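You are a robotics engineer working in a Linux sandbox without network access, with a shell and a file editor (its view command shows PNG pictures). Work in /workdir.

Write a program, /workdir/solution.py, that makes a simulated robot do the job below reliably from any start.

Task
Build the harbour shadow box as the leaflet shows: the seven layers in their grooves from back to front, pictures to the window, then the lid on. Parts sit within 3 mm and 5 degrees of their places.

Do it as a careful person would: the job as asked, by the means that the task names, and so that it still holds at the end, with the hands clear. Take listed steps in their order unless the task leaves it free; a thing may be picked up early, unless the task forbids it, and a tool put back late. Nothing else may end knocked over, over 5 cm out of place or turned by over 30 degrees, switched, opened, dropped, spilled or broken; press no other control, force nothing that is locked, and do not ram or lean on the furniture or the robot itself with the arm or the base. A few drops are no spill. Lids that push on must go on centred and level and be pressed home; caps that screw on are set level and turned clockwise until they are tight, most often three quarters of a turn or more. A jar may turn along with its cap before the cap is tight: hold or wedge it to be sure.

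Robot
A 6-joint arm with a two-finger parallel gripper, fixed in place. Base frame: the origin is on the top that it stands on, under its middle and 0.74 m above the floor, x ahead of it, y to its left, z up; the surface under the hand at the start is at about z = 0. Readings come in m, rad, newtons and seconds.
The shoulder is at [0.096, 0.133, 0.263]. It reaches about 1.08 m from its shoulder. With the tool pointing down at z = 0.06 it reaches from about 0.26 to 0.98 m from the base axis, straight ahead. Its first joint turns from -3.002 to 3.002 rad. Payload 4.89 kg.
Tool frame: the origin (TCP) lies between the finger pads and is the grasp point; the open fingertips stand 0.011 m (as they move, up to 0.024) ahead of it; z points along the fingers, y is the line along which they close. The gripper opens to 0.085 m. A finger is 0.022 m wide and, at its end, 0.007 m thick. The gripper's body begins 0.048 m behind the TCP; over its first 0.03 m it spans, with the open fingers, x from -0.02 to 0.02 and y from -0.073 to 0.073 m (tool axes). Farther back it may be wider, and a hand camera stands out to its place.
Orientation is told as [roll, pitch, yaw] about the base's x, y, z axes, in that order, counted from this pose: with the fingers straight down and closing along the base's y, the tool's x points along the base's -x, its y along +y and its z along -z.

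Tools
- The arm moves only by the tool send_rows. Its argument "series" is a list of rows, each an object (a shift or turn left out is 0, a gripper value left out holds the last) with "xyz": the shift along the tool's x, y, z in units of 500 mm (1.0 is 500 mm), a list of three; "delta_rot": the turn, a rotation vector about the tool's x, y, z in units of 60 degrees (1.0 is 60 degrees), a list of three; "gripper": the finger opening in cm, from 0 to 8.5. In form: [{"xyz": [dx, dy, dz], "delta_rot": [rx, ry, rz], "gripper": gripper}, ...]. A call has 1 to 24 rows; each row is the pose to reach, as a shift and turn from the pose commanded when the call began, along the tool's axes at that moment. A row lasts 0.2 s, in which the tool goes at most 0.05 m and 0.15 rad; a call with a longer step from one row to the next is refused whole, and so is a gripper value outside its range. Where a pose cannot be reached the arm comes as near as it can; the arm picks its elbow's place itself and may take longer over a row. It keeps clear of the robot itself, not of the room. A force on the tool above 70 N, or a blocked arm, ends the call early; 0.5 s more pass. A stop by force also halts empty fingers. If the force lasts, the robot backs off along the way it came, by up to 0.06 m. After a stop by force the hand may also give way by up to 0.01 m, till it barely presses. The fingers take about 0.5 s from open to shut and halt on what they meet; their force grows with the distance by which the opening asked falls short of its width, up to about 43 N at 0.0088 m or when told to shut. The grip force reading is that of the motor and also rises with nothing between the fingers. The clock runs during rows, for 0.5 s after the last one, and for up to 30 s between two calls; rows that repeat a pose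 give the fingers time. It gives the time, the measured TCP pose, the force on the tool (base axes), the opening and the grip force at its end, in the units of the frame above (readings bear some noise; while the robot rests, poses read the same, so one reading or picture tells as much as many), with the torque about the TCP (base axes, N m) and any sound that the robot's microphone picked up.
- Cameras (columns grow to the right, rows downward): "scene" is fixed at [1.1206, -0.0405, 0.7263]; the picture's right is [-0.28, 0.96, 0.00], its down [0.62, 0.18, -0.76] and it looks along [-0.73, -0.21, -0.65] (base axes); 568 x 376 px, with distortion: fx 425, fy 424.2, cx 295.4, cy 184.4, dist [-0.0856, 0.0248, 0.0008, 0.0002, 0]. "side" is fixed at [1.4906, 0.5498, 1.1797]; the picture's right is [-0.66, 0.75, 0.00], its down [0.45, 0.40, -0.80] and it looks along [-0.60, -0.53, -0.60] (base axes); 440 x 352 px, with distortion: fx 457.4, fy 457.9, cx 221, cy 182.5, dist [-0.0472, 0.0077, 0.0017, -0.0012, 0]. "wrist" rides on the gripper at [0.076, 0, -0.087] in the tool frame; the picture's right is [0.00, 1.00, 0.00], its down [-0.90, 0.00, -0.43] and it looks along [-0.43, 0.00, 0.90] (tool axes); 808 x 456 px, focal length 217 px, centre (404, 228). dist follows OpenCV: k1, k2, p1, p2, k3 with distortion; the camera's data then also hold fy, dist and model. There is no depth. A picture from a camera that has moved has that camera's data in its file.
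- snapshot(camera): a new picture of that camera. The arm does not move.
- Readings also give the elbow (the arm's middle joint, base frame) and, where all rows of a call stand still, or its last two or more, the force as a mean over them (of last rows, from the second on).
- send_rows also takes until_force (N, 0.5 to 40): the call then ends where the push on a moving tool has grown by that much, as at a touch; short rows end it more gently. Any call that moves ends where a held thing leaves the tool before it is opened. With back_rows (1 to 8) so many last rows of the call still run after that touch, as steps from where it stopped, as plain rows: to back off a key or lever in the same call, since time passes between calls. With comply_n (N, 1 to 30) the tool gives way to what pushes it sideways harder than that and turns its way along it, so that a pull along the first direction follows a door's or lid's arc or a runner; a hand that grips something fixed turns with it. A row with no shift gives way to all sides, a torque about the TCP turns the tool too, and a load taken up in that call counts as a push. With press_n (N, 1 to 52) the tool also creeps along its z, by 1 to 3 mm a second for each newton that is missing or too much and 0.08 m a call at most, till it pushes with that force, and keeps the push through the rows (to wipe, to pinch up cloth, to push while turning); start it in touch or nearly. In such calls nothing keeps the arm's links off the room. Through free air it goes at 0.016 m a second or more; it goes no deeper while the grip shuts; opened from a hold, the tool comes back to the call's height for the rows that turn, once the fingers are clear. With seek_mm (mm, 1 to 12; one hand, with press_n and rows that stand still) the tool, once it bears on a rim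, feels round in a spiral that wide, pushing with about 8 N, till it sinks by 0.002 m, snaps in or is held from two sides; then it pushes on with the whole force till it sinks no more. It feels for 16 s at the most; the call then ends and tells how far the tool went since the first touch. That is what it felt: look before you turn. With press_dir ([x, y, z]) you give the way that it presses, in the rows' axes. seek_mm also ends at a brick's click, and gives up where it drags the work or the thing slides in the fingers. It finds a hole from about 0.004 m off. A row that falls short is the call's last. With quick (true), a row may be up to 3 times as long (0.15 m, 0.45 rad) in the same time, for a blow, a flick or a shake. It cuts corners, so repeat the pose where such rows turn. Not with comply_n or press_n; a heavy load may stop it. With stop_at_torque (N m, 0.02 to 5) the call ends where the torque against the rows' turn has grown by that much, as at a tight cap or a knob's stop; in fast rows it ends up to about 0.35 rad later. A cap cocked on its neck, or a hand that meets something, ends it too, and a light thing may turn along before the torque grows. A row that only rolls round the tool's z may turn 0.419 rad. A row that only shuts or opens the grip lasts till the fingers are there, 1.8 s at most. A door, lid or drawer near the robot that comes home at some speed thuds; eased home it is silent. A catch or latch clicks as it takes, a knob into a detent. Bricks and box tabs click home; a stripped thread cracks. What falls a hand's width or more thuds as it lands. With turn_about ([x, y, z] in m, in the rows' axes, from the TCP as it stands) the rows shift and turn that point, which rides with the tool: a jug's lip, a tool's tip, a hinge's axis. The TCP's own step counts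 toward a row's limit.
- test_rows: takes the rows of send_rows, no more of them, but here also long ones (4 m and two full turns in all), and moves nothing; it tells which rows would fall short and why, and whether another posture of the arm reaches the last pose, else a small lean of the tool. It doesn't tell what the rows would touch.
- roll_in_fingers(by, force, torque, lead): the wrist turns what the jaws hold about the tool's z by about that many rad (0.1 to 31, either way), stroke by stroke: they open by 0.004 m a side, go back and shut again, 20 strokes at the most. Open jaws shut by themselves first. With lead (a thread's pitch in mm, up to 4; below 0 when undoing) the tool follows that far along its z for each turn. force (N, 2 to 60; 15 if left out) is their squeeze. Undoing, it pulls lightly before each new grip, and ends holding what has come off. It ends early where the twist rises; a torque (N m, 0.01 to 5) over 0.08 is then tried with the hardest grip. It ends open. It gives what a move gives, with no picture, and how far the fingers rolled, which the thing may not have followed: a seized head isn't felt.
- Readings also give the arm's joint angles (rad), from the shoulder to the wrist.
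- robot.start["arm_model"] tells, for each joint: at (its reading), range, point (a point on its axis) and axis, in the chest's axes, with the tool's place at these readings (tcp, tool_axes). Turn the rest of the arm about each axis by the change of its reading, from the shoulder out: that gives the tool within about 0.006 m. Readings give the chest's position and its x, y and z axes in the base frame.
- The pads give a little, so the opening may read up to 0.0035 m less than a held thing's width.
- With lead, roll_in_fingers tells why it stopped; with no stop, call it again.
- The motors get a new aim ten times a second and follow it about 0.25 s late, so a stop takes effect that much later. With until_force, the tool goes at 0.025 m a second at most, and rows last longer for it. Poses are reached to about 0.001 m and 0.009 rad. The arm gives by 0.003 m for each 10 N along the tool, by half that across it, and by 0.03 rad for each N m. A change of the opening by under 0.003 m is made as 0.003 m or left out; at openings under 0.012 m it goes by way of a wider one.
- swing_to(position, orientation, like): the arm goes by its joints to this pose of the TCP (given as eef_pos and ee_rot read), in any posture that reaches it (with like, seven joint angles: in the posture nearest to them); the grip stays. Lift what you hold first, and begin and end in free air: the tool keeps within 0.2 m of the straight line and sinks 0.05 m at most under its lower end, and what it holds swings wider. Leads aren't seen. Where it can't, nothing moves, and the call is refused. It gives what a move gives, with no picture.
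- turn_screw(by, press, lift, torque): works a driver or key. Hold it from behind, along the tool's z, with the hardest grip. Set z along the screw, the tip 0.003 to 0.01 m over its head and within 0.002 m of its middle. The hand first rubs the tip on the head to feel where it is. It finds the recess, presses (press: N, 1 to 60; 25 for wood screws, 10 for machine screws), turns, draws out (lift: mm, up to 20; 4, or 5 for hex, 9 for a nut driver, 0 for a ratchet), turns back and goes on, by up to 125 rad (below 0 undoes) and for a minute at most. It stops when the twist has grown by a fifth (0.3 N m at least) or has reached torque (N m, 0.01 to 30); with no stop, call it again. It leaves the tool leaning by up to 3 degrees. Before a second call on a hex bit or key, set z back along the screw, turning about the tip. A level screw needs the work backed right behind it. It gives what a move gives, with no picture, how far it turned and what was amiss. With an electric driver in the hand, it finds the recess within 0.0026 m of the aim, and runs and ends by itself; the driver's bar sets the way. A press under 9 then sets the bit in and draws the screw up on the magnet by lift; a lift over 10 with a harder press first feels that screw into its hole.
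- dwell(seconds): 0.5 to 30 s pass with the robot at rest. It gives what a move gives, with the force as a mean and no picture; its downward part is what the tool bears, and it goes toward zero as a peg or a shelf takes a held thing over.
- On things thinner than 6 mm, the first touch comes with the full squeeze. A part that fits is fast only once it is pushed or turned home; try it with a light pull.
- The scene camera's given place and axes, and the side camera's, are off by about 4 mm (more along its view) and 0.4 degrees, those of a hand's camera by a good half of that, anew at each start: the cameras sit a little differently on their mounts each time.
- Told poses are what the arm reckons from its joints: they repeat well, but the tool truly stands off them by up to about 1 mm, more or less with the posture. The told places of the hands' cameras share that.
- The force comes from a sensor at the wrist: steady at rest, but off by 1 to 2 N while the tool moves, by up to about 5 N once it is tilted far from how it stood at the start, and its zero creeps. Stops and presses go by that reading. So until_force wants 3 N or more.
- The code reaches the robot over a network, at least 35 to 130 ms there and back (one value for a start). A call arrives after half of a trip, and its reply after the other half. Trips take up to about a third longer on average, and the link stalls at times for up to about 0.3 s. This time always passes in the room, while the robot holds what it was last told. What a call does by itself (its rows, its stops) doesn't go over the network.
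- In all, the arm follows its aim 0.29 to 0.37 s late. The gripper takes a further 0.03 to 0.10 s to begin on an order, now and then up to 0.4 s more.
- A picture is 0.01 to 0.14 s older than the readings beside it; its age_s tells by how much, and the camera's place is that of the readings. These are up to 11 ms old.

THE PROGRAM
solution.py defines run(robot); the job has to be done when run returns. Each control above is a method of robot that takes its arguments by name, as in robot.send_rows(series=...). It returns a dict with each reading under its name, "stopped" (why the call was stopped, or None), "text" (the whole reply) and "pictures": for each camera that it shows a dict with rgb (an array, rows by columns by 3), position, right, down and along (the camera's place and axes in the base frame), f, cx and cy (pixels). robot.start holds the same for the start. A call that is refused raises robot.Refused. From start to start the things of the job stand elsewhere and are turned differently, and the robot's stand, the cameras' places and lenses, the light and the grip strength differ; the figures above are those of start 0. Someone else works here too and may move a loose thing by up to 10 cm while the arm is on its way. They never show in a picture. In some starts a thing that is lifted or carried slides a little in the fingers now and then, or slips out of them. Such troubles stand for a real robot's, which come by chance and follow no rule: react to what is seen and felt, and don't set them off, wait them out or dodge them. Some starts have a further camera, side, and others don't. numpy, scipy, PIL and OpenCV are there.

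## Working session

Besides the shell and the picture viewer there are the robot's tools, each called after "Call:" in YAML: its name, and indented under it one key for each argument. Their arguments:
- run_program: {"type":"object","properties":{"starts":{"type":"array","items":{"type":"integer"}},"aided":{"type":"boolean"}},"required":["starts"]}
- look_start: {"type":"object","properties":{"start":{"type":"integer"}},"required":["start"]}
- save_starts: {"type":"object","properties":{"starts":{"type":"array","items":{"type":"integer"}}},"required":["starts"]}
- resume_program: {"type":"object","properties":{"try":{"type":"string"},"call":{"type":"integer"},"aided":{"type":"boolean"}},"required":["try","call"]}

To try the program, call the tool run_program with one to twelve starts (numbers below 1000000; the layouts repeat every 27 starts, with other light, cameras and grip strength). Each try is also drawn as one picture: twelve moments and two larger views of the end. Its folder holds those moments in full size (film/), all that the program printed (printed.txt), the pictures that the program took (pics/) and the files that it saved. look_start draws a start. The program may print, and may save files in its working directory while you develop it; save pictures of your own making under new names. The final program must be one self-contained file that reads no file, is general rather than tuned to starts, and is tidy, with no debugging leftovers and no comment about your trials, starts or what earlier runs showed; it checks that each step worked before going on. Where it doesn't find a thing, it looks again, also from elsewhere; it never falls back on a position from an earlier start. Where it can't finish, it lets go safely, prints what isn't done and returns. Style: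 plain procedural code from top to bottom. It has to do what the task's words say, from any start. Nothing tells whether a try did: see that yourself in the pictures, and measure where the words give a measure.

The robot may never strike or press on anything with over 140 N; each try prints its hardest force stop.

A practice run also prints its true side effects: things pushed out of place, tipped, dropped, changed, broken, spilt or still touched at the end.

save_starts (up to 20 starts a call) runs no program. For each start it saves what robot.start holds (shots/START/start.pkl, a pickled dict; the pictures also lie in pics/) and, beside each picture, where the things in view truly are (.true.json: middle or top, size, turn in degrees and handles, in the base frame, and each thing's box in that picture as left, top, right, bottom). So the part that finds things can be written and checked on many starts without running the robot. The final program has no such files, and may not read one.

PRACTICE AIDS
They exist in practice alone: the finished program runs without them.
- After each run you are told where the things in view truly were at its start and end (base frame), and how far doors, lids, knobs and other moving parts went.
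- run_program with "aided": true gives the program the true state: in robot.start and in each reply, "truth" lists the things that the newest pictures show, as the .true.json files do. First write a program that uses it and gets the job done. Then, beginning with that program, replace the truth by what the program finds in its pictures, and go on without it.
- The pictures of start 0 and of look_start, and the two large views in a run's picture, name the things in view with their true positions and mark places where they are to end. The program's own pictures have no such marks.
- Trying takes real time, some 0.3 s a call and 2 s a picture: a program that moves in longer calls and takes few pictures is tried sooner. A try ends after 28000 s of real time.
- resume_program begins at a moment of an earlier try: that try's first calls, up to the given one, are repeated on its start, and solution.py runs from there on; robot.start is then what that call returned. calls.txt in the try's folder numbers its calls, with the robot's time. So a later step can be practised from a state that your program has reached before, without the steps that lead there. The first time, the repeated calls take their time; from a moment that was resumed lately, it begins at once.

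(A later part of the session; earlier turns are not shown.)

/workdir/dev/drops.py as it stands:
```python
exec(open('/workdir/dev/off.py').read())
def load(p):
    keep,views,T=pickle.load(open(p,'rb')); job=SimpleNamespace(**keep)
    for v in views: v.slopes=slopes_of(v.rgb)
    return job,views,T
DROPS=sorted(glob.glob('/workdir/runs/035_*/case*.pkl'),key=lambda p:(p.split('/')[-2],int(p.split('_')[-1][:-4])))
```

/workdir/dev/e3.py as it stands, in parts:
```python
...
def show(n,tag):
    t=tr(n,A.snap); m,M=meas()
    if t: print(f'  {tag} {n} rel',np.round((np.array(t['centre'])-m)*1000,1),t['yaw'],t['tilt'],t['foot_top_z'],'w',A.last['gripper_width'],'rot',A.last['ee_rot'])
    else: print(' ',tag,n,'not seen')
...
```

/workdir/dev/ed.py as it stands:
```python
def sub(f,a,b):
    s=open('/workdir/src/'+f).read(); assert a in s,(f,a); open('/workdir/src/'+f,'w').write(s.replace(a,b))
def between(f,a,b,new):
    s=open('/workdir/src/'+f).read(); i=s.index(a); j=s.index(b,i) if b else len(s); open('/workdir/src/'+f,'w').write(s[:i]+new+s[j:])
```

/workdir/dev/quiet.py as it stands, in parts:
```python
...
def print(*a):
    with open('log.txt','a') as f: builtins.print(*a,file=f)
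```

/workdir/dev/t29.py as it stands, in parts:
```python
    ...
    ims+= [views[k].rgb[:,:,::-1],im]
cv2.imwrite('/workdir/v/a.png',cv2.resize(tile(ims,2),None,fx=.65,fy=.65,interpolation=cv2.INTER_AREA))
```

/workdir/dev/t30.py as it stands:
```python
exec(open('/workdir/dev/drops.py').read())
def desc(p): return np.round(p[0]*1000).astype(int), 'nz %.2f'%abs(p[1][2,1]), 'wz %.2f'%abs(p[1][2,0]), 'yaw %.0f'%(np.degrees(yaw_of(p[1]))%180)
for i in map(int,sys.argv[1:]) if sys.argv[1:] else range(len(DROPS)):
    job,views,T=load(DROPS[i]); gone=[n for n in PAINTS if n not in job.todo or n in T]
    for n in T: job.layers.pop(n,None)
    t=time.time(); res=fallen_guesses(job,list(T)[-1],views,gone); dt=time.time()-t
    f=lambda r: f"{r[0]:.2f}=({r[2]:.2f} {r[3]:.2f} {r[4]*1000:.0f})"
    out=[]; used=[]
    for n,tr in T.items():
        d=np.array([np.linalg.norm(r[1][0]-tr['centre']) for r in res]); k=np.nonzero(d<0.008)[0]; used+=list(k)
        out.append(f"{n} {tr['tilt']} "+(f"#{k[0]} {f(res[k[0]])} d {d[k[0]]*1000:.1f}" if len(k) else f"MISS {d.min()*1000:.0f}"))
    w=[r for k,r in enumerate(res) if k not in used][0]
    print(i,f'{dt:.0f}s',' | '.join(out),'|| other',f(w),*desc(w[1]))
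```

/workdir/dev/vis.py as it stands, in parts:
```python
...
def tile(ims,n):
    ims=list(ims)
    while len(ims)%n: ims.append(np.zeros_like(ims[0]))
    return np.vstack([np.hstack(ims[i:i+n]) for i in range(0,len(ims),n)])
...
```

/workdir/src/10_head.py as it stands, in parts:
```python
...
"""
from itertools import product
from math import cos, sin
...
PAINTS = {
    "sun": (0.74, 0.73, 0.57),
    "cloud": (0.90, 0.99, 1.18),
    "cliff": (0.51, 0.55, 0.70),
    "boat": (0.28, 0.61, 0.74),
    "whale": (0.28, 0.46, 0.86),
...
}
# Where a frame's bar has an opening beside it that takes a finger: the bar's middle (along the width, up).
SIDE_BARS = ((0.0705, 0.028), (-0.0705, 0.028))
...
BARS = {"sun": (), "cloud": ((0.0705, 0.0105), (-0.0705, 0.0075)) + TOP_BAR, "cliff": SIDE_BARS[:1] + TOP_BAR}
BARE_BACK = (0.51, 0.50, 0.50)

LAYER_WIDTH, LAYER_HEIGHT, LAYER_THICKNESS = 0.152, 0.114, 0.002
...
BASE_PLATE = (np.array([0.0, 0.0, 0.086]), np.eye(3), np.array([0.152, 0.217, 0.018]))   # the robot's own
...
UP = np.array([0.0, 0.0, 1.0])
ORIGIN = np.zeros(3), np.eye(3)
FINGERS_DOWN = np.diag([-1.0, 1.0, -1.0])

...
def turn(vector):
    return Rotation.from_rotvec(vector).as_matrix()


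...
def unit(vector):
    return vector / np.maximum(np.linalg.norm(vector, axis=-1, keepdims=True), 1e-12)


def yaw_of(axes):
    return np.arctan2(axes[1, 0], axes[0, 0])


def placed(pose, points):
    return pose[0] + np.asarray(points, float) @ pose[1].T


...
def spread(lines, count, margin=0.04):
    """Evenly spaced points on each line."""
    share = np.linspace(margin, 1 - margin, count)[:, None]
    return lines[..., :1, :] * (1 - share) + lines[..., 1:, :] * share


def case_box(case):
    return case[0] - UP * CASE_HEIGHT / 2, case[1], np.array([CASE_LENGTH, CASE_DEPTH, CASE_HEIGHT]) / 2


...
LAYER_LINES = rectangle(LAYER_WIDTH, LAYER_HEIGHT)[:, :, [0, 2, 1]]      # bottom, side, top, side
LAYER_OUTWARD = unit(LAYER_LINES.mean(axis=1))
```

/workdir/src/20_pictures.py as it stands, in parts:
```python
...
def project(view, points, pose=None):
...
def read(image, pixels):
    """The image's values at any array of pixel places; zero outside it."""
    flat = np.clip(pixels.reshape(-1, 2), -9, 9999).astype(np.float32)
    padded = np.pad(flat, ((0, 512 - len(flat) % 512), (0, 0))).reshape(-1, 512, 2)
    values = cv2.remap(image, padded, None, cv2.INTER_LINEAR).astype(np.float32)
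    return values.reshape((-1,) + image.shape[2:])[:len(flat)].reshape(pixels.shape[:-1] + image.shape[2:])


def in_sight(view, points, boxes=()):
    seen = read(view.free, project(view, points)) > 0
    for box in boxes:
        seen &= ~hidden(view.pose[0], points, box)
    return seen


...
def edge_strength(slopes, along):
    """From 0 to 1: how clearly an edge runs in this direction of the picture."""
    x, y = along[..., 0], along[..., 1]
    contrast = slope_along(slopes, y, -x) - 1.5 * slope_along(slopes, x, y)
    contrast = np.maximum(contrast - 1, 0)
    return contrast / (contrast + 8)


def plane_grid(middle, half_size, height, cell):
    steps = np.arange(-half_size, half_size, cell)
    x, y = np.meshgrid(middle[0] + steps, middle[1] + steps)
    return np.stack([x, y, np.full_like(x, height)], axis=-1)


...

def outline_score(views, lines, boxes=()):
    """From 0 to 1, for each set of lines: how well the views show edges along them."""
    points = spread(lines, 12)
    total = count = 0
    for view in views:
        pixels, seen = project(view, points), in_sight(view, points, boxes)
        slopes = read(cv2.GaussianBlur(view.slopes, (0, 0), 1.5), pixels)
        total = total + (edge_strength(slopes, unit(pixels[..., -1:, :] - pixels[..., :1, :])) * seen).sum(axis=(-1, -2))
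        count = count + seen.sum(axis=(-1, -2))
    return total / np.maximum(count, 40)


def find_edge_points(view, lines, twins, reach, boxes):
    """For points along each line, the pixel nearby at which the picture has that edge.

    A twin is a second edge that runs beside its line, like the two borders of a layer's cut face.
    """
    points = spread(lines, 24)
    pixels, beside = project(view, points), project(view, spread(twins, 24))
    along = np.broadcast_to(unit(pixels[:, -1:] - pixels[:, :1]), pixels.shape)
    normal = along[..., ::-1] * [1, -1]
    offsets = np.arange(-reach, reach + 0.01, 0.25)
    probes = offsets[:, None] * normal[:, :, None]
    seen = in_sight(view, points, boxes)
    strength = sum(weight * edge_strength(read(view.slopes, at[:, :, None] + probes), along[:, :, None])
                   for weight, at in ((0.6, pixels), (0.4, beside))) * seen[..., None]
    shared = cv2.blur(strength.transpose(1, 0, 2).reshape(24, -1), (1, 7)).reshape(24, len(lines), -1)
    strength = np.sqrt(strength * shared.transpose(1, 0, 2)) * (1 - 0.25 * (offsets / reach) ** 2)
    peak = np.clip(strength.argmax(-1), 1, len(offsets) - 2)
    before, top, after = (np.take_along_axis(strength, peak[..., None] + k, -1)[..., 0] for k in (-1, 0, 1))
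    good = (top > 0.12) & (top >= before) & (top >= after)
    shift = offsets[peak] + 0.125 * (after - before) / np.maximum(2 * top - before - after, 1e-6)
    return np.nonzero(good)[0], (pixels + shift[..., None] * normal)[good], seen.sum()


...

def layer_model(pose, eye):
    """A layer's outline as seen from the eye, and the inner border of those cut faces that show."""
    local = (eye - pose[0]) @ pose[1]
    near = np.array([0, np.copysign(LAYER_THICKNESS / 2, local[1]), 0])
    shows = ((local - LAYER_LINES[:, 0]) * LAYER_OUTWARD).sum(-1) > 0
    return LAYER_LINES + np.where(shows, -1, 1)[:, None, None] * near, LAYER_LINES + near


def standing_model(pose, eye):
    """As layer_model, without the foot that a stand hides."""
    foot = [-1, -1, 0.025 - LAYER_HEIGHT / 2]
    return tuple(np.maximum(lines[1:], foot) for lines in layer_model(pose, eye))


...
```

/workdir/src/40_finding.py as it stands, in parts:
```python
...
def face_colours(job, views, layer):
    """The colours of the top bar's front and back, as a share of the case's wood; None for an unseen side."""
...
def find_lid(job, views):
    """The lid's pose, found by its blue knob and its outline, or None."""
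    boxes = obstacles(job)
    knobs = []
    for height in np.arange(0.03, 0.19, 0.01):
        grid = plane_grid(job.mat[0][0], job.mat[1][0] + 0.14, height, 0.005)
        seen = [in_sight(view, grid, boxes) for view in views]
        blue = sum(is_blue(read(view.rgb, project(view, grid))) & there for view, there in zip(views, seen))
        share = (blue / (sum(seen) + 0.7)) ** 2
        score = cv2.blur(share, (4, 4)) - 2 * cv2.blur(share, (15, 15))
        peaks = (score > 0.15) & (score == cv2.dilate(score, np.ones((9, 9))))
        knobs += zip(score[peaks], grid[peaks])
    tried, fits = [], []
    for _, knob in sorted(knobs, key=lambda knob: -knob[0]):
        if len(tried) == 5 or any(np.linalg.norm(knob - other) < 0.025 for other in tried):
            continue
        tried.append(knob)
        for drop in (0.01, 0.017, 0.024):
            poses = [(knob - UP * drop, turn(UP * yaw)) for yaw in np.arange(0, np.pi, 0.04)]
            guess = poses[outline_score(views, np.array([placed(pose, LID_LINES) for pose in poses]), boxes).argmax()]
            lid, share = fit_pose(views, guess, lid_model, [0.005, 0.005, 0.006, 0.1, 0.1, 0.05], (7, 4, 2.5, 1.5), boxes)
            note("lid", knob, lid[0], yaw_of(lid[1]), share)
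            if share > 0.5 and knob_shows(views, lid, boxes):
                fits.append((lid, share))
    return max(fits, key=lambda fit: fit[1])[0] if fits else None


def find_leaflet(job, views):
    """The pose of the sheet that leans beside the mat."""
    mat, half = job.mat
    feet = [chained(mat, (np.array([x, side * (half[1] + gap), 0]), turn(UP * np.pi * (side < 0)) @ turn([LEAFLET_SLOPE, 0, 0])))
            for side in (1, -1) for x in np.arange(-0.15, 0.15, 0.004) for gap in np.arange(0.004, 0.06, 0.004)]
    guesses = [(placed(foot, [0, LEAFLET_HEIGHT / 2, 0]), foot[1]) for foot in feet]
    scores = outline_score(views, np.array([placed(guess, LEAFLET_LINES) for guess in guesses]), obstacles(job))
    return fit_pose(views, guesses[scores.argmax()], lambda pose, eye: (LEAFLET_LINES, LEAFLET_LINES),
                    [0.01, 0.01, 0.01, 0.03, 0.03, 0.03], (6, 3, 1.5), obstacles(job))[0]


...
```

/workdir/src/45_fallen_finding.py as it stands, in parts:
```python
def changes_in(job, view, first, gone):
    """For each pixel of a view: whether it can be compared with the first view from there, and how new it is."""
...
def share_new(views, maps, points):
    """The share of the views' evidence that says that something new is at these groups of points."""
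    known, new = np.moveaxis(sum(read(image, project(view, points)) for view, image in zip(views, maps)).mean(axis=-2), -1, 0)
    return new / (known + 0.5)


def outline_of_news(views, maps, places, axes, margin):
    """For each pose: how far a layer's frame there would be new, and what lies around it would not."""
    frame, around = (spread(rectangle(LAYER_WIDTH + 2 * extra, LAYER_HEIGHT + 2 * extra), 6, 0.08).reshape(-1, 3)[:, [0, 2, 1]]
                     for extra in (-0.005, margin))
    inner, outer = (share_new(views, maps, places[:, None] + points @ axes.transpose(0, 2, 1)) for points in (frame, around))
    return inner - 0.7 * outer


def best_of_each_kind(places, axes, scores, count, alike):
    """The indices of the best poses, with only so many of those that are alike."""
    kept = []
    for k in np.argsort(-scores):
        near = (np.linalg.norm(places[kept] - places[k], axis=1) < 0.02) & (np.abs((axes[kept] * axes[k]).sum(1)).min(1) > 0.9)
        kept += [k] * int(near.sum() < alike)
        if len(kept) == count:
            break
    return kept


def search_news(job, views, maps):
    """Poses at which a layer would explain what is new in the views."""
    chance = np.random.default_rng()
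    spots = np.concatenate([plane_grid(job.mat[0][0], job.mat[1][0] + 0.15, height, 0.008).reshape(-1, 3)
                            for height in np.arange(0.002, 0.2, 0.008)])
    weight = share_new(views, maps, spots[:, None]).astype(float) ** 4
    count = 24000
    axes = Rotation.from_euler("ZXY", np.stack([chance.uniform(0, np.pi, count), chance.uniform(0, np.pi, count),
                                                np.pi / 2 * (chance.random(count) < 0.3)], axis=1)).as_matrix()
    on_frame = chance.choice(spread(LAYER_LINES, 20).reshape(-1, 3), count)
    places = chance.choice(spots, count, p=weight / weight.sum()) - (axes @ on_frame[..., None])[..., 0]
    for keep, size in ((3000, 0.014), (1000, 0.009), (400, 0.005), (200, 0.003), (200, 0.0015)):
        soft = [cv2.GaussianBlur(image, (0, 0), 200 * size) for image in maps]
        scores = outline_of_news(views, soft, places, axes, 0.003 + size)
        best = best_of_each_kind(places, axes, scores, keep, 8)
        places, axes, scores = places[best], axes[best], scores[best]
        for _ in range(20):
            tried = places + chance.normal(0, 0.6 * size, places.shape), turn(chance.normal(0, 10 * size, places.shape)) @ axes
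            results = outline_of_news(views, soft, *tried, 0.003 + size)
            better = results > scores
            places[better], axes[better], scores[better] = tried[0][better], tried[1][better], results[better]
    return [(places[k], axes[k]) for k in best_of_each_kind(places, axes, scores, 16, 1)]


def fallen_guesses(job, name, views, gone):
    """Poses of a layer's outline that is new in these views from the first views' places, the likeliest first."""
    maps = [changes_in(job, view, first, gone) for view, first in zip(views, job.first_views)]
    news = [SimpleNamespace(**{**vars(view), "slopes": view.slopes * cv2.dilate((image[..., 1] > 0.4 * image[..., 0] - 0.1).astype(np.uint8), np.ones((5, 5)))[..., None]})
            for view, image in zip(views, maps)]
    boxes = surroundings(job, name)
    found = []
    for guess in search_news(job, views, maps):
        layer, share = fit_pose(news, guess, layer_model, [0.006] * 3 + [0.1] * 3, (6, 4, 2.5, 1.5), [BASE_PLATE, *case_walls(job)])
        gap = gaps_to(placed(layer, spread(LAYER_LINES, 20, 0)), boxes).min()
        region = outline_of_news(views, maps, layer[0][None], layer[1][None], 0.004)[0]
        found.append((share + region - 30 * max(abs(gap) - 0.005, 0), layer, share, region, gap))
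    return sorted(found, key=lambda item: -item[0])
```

```bash
cd /workdir; python3 - <<'EOF'
exec(open('/workdir/dev/ed.py').read())
between('20_pictures.py','def outline_score','def find_edge_points','''def softened(views, width):
    return [SimpleNamespace(**{**vars(view), "slopes": cv2.GaussianBlur(view.slopes, (0, 0), width)}) for view in views]


def outline_score(views, lines, boxes=(), count=12):
    """From 0 to 1, for each set of lines: how well the views show edges along them."""
    points = spread(lines, count)
    total = in_view = 0
    for view in views:
        pixels, seen = project(view, points), in_sight(view, points, boxes)
        strength = edge_strength(read(view.slopes, pixels), unit(pixels[..., -1:, :] - pixels[..., :1, :]))
        total, in_view = total + (strength * seen).sum(axis=(-1, -2)), in_view + seen.sum(axis=(-1, -2))
    return total / np.maximum(in_view, 3 * count)


''')
sub('40_finding.py','outline_score(views, np.array([placed(guess','outline_score(softened(views, 1.5), np.array([placed(guess')
sub('40_finding.py','''    tried, fits = [], []
''','''    tried, fits, soft = [], [], softened(views, 1.5)
''')
sub('40_finding.py','outline_score(views, np.array([placed(pose','outline_score(soft, np.array([placed(pose')
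between('45_fallen_finding.py','    for keep, size in','def fallen_guesses','''    for keep, size in ((3000, 0.014), (1200, 0.009), (600, 0.005), (300, 0.003), (300, 0.0015)):
        soft = softened(views, 400 * size), [cv2.GaussianBlur(image, (0, 0), 200 * size) for image in maps]

        def score(places, axes):
            lines = places[:, None, None] + LAYER_LINES @ axes.transpose(0, 2, 1)[:, None]
            return outline_of_news(*soft, places, axes, 0.003 + size) + (size < 0.01 and outline_score(soft[0], lines, count=6))

        scores = score(places, axes)
        best = best_of_each_kind(places, axes, scores, keep, 8)
        places, axes, scores = places[best], axes[best], scores[best]
        for _ in range(20):
            tried = places + chance.normal(0, 0.6 * size, places.shape), turn(chance.normal(0, 10 * size, places.shape)) @ axes
            results = score(*tried)
            better = results > scores
            places[better], axes[better], scores[better] = tried[0][better], tried[1][better], results[better]
    return [(places[k], axes[k]) for k in best_of_each_kind(places, axes, scores, 16, 1)]


''')
sub('45_fallen_finding.py','search_news(job, views, maps):\n        layer','search_news(job, news, maps):\n        layer')
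EOF
python3 dev/t30.py
```

```text
0 7s cliff 0 #0 1.40=(0.91 0.49 0) d 0.7 || other 1.07=(0.55 0.53 -2) [ 697 -433   43] nz 0.93 wz 0.05 yaw 168
1 7s cliff 0 #0 1.41=(0.92 0.49 0) d 1.1 | boat 168 #6 1.07=(0.70 0.37 -4) d 6.0 || other 1.10=(0.59 0.51 -2) [ 706 -426   34] nz 0.99 wz 0.12 yaw 161
2 7s whale 106 MISS 11 || other 1.17=(0.73 0.43 -0) [ 473 -234  101] nz 0.47 wz 0.88 yaw 91
3 8s whale 106 #0 1.20=(0.79 0.41 2) d 3.8 | surf 98 #1 1.06=(0.75 0.31 0) d 5.3 || other 1.05=(0.70 0.35 -1) [ 480 -272   99] nz 0.51 wz 0.00 yaw 0
4 7s cloud 74 #0 1.30=(0.93 0.37 2) d 0.2 || other 0.94=(0.58 0.36 3) [ 422 -211  102] nz 0.65 wz 0.76 yaw 89
5 8s cloud 74 #0 1.31=(0.94 0.37 2) d 0.1 | boat 91 MISS 145 || other 0.94=(0.64 0.30 -1) [ 419 -250   94] nz 0.02 wz 1.00 yaw 147
6 8s cliff 88 MISS 153 || other 1.06=(0.82 0.24 -5) [ 413 -243   81] nz 0.02 wz 1.00 yaw 69
7 8s cliff 88 MISS 155 | boat 122 #0 1.45=(0.90 0.55 -4) d 0.6 || other 1.08=(0.82 0.26 -5) [ 413 -243   82] nz 0.02 wz 1.00 yaw 71
8 7s cloud 43 #0 1.49=(0.85 0.64 -3) d 1.8 || other 1.09=(0.64 0.45 -3) [ 701 -284   83] nz 0.67 wz 0.26 yaw 14
9 8s cloud 43 #0 1.50=(0.87 0.63 -3) d 1.9 | boat 57 #1 1.44=(0.88 0.56 -0) d 5.9 || other 1.11=(0.69 0.41 -0) [ 255 -345   94] nz 0.59 wz 0.03 yaw 178
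10 8s whale 86 MISS 8 || other 1.10=(0.64 0.46 -3) [ 481 -246  134] nz 0.98 wz 0.01 yaw 180
11 8s whale 86 MISS 9 | surf 180 MISS 13 || other 1.21=(0.89 0.36 -6) [ 260 -317   23] nz 1.00 wz 0.02 yaw 1
12 7s cloud 180 #0 1.48=(0.92 0.56 -2) d 1.4 || other 1.26=(0.81 0.54 8) [ 650 -199   46] nz 1.00 wz 0.02 yaw 180
13 7s cloud 180 #0 1.49=(0.92 0.57 -3) d 1.2 | boat 126 #2 1.36=(0.87 0.49 -1) d 1.3 || other 1.19=(0.74 0.55 8) [ 649 -201   48] nz 1.00 wz 0.04 yaw 179
14 7s cloud 43 #0 1.55=(0.92 0.63 -3) d 2.6 || other 1.05=(0.72 0.41 -7) [ 703 -267   57] nz 0.38 wz 0.04 yaw 1
15 7s cloud 43 #0 1.55=(0.94 0.61 -3) d 2.5 | boat 180 #1 1.46=(0.88 0.57 -1) d 1.2 || other 1.09=(0.67 0.42 -5) [ 254 -176   22] nz 0.99 wz 0.12 yaw 90
16 8s whale 167 MISS 13 || other 1.03=(0.82 0.21 -3) [651 -83  14] nz 0.98 wz 0.01 yaw 0
17 8s whale 167 MISS 13 | surf 26 #0 1.45=(0.91 0.54 1) d 2.3 || other 1.04=(0.83 0.21 -3) [651 -83  14] nz 0.98 wz 0.01 yaw 180
18 8s sun 109 #0 1.29=(0.87 0.41 -2) d 1.9 || other 0.96=(0.61 0.40 -7) [ 300 -292   63] nz 0.32 wz 0.05 yaw 12
```

```bash
cd /workdir; cat >> dev/drops.py <<'EOF'
def crop(v,poses,centre,size=60,z=3,img=None):
    c=project(v,np.array(centre)); x0,y0=int(c[0]-size),int(c[1]-size)
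    src=v.rgb[:,:,::-1] if img is None else img
    M=np.array([[z,0,-z*x0+(z-1)/2],[0,z,-z*y0+(z-1)/2]],float); im=cv2.warpAffine(np.ascontiguousarray(src),M,(2*size*z,2*size*z),flags=cv2.INTER_CUBIC)
    for p,col in poses:
        for a,b in (project(v,placed(p,LAYER_LINES))-[x0,y0])*z+(z-1)/2: cv2.line(im,tuple(map(int,np.rint(a))),tuple(map(int,np.rint(b))),col,1)
    return im
def TP(t):
    R=turn(UP*np.radians(t['yaw']))@turn([np.radians(t['tilt']),0,0]); return np.array(t['centre'],float),np.stack([-R[:,0],R[:,2],R[:,1]],1)
def near(views,c,n=2): return sorted(range(len(views)),key=lambda k:np.linalg.norm((project(views[k],np.array(c))-[404,150])))[:n]
EOF
cat > dev/t31.py <<'EOF'
exec(open('/workdir/dev/drops.py').read())
ims=[]
for i,n in ((16,'whale'),(11,'surf'),(9,'boat'),(10,'whale')):
    job,views,T=load(DROPS[i]); gone=[m for m in PAINTS if m not in job.todo or m in T]; t=T[n]
    k=near(views,t['centre'])
    c=changes_in(job,views[k[0]],job.first_views[k[0]],gone); m=np.dstack([c[...,1]*255,c[...,1]*255,c[...,1]*255+(1-c[...,0])*90]).astype(np.uint8)
    ims.append(np.vstack([crop(views[k[0]],[(TP(t),(0,0,255))],t['centre'],65,2),crop(views[k[0]],[],t['centre'],65,2,m),crop(views[k[1]],[],t['centre'],65,2)]))
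cv2.imwrite('/workdir/v/a.png',np.hstack(ims))
EOF
python3 dev/t31.py
```

```text
(no output)
```

View /workdir/v/a.png

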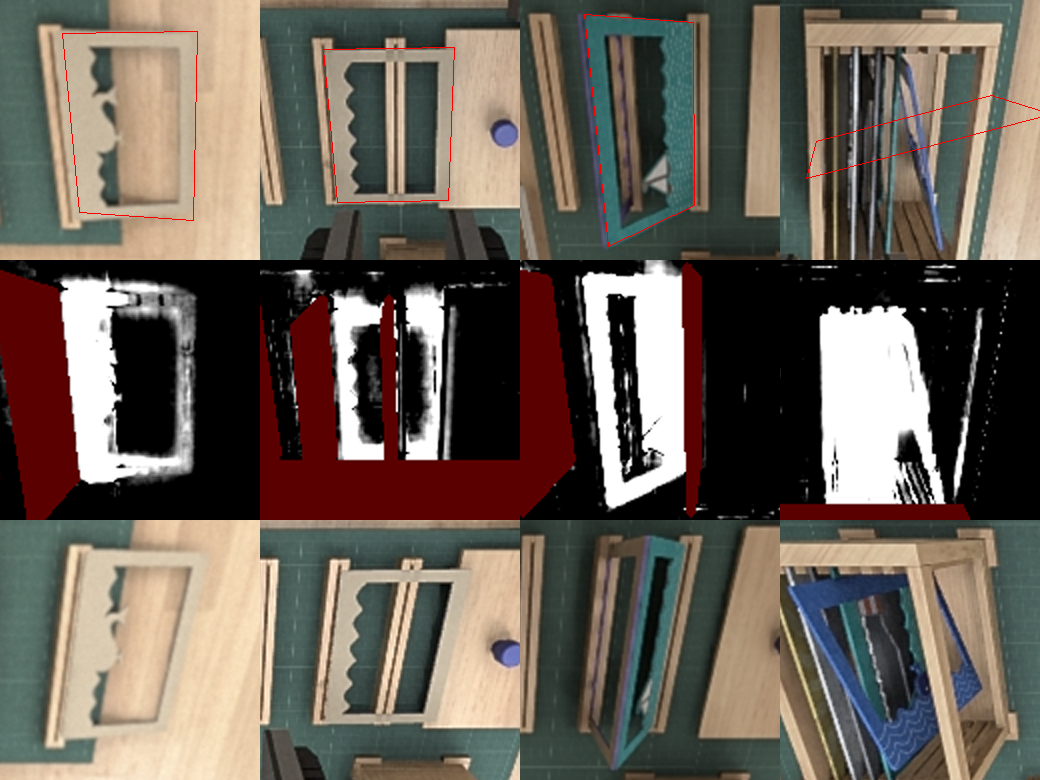

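```bash
cd /workdir; cat > dev/t32.py <<'EOF'
exec(open('/workdir/dev/drops.py').read())
acc={n:[] for n in PAINTS}
for p in DROPS[::2]:
    job=SimpleNamespace(**pickle.load(open(p,'rb'))[0])
    W,U=np.meshgrid(np.arange(-.085,.085,.0006),np.arange(.065,-.06,-.0006)); G=np.dstack([W,0*W,U])
    for n,h in job.homes.items():
        for v in job.first_views:
            d=unit(v.pose[0]-h[0])@h[1][:,1]; pts=placed(h,G)
            if d>0.3 and in_sight(v,pts[::20,::20],[case_box(job.case),BASE_PLATE]).mean()>.95: acc[n].append(read(v.rgb,project(v,pts)))
ims=[]
for n in PAINTS:
    im=np.clip(np.median(acc[n],0)*1.5,0,255).astype(np.uint8)[:,:,::-1].copy()
    for u in (-.02,0,.02,.04): cv2.line(im,(0,int((.065-u)/.0006)),(12,int((.065-u)/.0006)),(0,0,255),1)
    for w in (-.06,-.04,-.02,0,.02,.04,.06): cv2.line(im,(int((w+.085)/.0006),0),(int((w+.085)/.0006),10),(0,0,255),1)
    ims.append(im)
cv2.imwrite('/workdir/v/a.png',tile(ims,4))
EOF
python3 dev/t32.py
```

```text
(no output)
```

View /workdir/v/a.png

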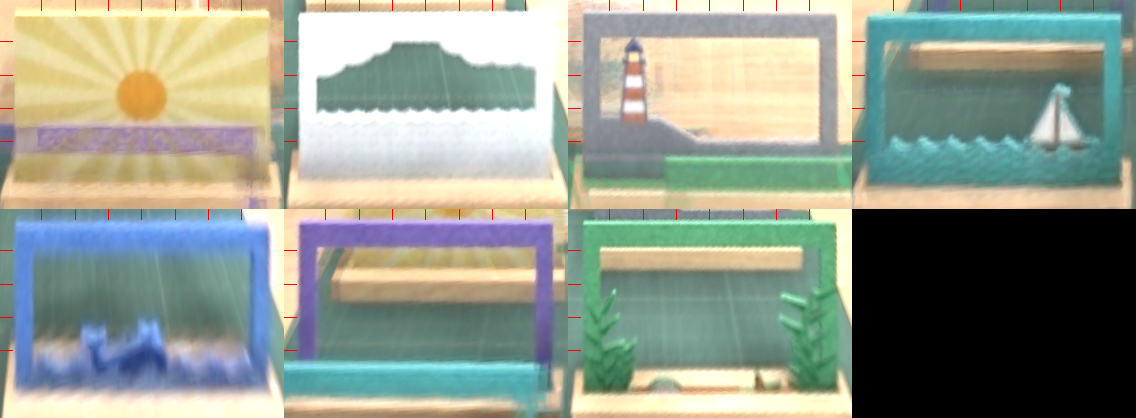

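```bash
cd /workdir; python3 - <<'EOF'
exec(open('/workdir/dev/ed.py').read())
between('10_head.py',"# Where a frame's bar",'BARE_BACK','''# The straight edges of each layer's opening that have room for a finger beside them: both ends (along the width, up), in mm.
OPENING_EDGES = {
    "sun": [],
    "cloud": [(-65, -4, -65, 20), (-20, 42, 8, 42), (65, 26, 65, -4)],
    "cliff": [(-35, 42, 65, 42), (65, 42, 65, -20)],
    "boat": [(-65, -18, -65, 42), (-65, 42, 65, 42), (65, 42, 65, 0)],
    "whale": [(-65, -26, -65, 42), (-65, 42, 65, 42), (65, 42, 65, -26)],
    "surf": [(-65, -26, -65, 42), (-65, 42, 65, 42), (65, 42, 65, -26)],
    "kelp": [(-65, 15, -65, 42), (-65, 42, 65, 42), (65, 42, 65, 15)],
}
''')
sub('10_head.py','''LAYER_OUTWARD = unit(LAYER_LINES.mean(axis=1))
''','''LAYER_OUTWARD = unit(LAYER_LINES.mean(axis=1))


def layer_edges(name=None):
    """The straight edges of a layer, the four of its outline first, and the way in which each cut face looks."""
    inner = np.insert(np.reshape(OPENING_EDGES.get(name, []), (-1, 2, 2)) / 1000, 1, 0, axis=2)
    lines = np.concatenate([LAYER_LINES, inner])
    return lines, np.cross([0, 1, 0], unit(lines[:, 1] - lines[:, 0]))
''')
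between('20_pictures.py','def layer_model','def standing_model','''def layer_model(pose, eye, name=None):
    """A layer's edges as seen from the eye, and the other border of those cut faces that show."""
    lines, outward = layer_edges(name)
    local = (eye - pose[0]) @ pose[1]
    near = np.array([0, np.copysign(LAYER_THICKNESS / 2, local[1]), 0])
    shows = ((local - lines[:, 0]) * outward).sum(-1) > 0
    return lines + np.where(shows, -1, 1)[:, None, None] * near, lines + near


''')
between('45_fallen_finding.py','def outline_of_news','def best_of_each','''def frame_is_new(views, maps, name, places, axes, margin):
    """For each pose: how far the layer's frame there would be new, and what lies beside it would not."""
    lines, outward = layer_edges(name)
    frame, beside = (spread(lines + aside * outward[:, None], 5, 0.1).reshape(-1, 3) for aside in (-0.005, margin))
    own, other = (share_new(views, maps, places[:, None] + points @ axes.transpose(0, 2, 1)) for points in (frame, beside))
    return own - 0.7 * other


''')
between('45_fallen_finding.py','def search_news','def fallen_guesses','''def search_news(job, name, views, maps):
    """Poses at which the layer would explain what is new in the views."""
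    chance, count = np.random.default_rng(), 30000
    spots = np.concatenate([plane_grid(job.mat[0][0], job.mat[1][0] + 0.15, height, 0.008).reshape(-1, 3)
                            for height in np.arange(0.002, 0.2, 0.008)])
    weight = share_new(views, maps, spots[:, None]).astype(float) ** 4
    axes = Rotation.from_euler("ZXY", chance.uniform(0, 2 * np.pi, (count, 3)) * (chance.random((count, 3)) < [1, 1, 0.4])).as_matrix()
    on_frame = chance.choice(spread(LAYER_LINES, 20).reshape(-1, 3), count)
    places = chance.choice(spots, count, p=weight / weight.sum()) - (axes @ on_frame[..., None])[..., 0]
    for keep, size in ((3000, 0.014), (1200, 0.009), (600, 0.005), (300, 0.003), (300, 0.0015)):
        soft = softened(views, 400 * size), [cv2.GaussianBlur(image, (0, 0), 200 * size) for image in maps]

        def score(places, axes):
            lines = places[:, None, None] + layer_edges(name)[0] @ axes.transpose(0, 2, 1)[:, None]
            return frame_is_new(*soft, name, places, axes, 0.003 + size) + (size < 0.01 and outline_score(soft[0], lines, count=6))

        scores = score(places, axes)
        best = best_of_each_kind(places, axes, scores, keep, 8)
        places, axes, scores = places[best], axes[best], scores[best]
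        for _ in range(24):
            flips = chance.choice(FLIPS, len(places), p=(0.82, 0.06, 0.06, 0.06))
            tried = places + chance.normal(0, 0.6 * size, places.shape), turn(chance.normal(0, 10 * size, places.shape)) @ axes @ flips
            results = score(*tried)
            better = results > scores
            places[better], axes[better], scores[better] = tried[0][better], tried[1][better], results[better]
    return [(places[k], axes[k]) for k in best_of_each_kind(places, axes, scores, 16, 1)]


''')
sub('45_fallen_finding.py','search_news(job, news, maps)','search_news(job, name, news, maps)')
sub('45_fallen_finding.py','guess, layer_model,','guess, partial(layer_model, name=name),')
sub('45_fallen_finding.py','outline_of_news(views, maps, layer[0]','frame_is_new(views, maps, name, layer[0]')
sub('10_head.py','from itertools','from functools import partial\nfrom itertools')
sub('10_head.py','''FINGERS_DOWN = ''','''FLIPS = np.array([np.diag(signs) for signs in ((1, 1, 1), (1, -1, -1), (-1, 1, -1), (-1, -1, 1))], float)
FINGERS_DOWN = ''')
EOF
cat > dev/t30.py <<'EOF'
exec(open('/workdir/dev/drops.py').read())
def desc(p): return np.round(p[0]*1000).astype(int), 'nz %.2f'%abs(p[1][2,1]), 'wz %.2f'%abs(p[1][2,0]), 'yaw %.0f'%(np.degrees(yaw_of(p[1]))%180)
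assert np.allclose(layer_edges('boat')[1],[[0,0,-1],[1,0,0],[0,0,1],[-1,0,0],[1,0,0],[0,0,-1],[-1,0,0]]),layer_edges('boat')[1]
for i in map(int,sys.argv[1:]) if sys.argv[1:] else [i for i in range(len(DROPS)) if i not in (5,6)]:
    job,views,T=load(DROPS[i]); gone=[n for n in PAINTS if n not in job.todo or n in T]
    for n in T: job.layers.pop(n,None)
    n=list(T)[-1]; tr=T[n]
    t=time.time(); res=fallen_guesses(job,n,views,gone); dt=time.time()-t
    f=lambda r: f"{r[0]:.2f}=({r[2]:.2f} {r[3]:.2f} {r[4]*1000:.0f})"
    res=[r for r in res if all(np.linalg.norm(r[1][0]-T[m]['centre'])>.06 for m in T if m!=n)]
    d=np.array([np.linalg.norm(r[1][0]-tr['centre']) for r in res]); k=np.nonzero(d<0.007)[0]
    col=''
    if len(k):
        p=res[k[0]][1]; col=face_colours(job,views,p)
        out=f"#{k[0]} {f(res[k[0]])} d {d[k[0]]*1000:.1f} u {p[1][:,2]@TP(tr)[1][:,2]:.2f} n {p[1][:,1]@TP(tr)[1][:,1]:.2f}"
    else: out=f"MISS {d.min()*1000:.0f}"
    w=[r for j,r in enumerate(res) if j not in k][0]
    print(i,f'{dt:.0f}s',n,tr['tilt'],out,*col,'||',f(w),*desc(w[1])[:1])
EOF
python3 dev/t30.py
```

```text
0 10s cliff 0 #0 1.33=(0.90 0.44 1) d 1.0 u 1.00 n 1.00 [0.61 0.7  0.9 ] None || 1.07=(0.59 0.48 -3) [ 699 -434   41]
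1 11s boat 168 #0 1.11=(0.82 0.28 -1) d 0.5 u 1.00 n 1.00 None [0.87 0.91 0.96] || 0.84=(0.55 0.29 1) [ 261 -264   62]
2 11s whale 106 #0 1.16=(0.80 0.36 -1) d 6.0 u 0.26 n 0.09 None [0.54 0.57 0.57] || 0.99=(0.60 0.39 -4) [ 470 -212   95]
3 11s surf 98 MISS 17 || 0.82=(0.70 0.24 -9) [ 320 -322   49]
4 11s cloud 74 #0 1.08=(0.81 0.27 2) d 0.5 u 0.28 n -0.07 [0.27 0.26 0.25] [0.86 0.98 1.2 ] || 0.70=(0.50 0.20 -4) [ 441 -231  111]
7 12s boat 122 #0 1.38=(0.81 0.56 -3) d 0.5 u 1.00 n -1.00 [0.61 0.63 0.64] None || 0.89=(0.65 0.24 -1) [ 416 -212   84]
8 11s cloud 43 #0 1.47=(0.92 0.55 -3) d 2.6 u 1.00 n 1.00 [0.87 1.02 1.27] None || 0.98=(0.59 0.39 -4) [ 698 -282   87]
9 11s boat 57 #0 1.36=(0.87 0.49 -1) d 3.5 u 1.00 n -1.00 None [0.34 0.73 0.96] || 1.10=(0.68 0.42 1) [ 255 -357  111]
10 11s whale 86 #0 1.00=(0.73 0.27 0) d 7.0 u 0.07 n -0.02 None None || 0.97=(0.84 0.21 -8) [ 473 -276   79]
11 11s surf 180 #1 1.08=(0.78 0.30 -1) d 2.0 u -1.00 n 1.00 None [0.85 0.91 0.97] || 1.10=(0.72 0.40 -5) [ 260 -316   24]
12 10s cloud 180 #0 1.36=(0.93 0.42 -3) d 1.5 u 1.00 n 1.00 None [0.78 0.84 0.9 ] || 0.97=(0.59 0.38 1) [ 646 -192   55]
13 11s boat 126 #0 1.35=(0.84 0.50 1) d 2.3 u 1.00 n -1.00 [0.63 0.65 0.66] None || 0.85=(0.46 0.39 -1) [ 658 -190   88]
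14 11s cloud 43 #0 1.47=(0.92 0.55 -4) d 2.9 u 1.00 n 1.00 [0.96 1.12 1.38] None || 1.05=(0.61 0.44 -4) [ 697 -229   88]
15 11s boat 180 #0 1.43=(0.86 0.57 -0) d 1.2 u 1.00 n -1.00 [0.75 0.81 0.85] None || 0.97=(0.64 0.34 -5) [ 254 -176   20]
16 11s whale 167 MISS 13 || 1.07=(0.72 0.44 -8) [649 -69   1]
17 11s surf 26 #0 1.34=(0.78 0.56 1) d 1.6 u 0.62 n 0.62 [0.4  0.41 0.8 ] None || 1.06=(0.56 0.53 -6) [ 200 -376   16]
18 8s sun 109 MISS 9 || 1.11=(0.73 0.38 -3) [ 296 -271   66]
```

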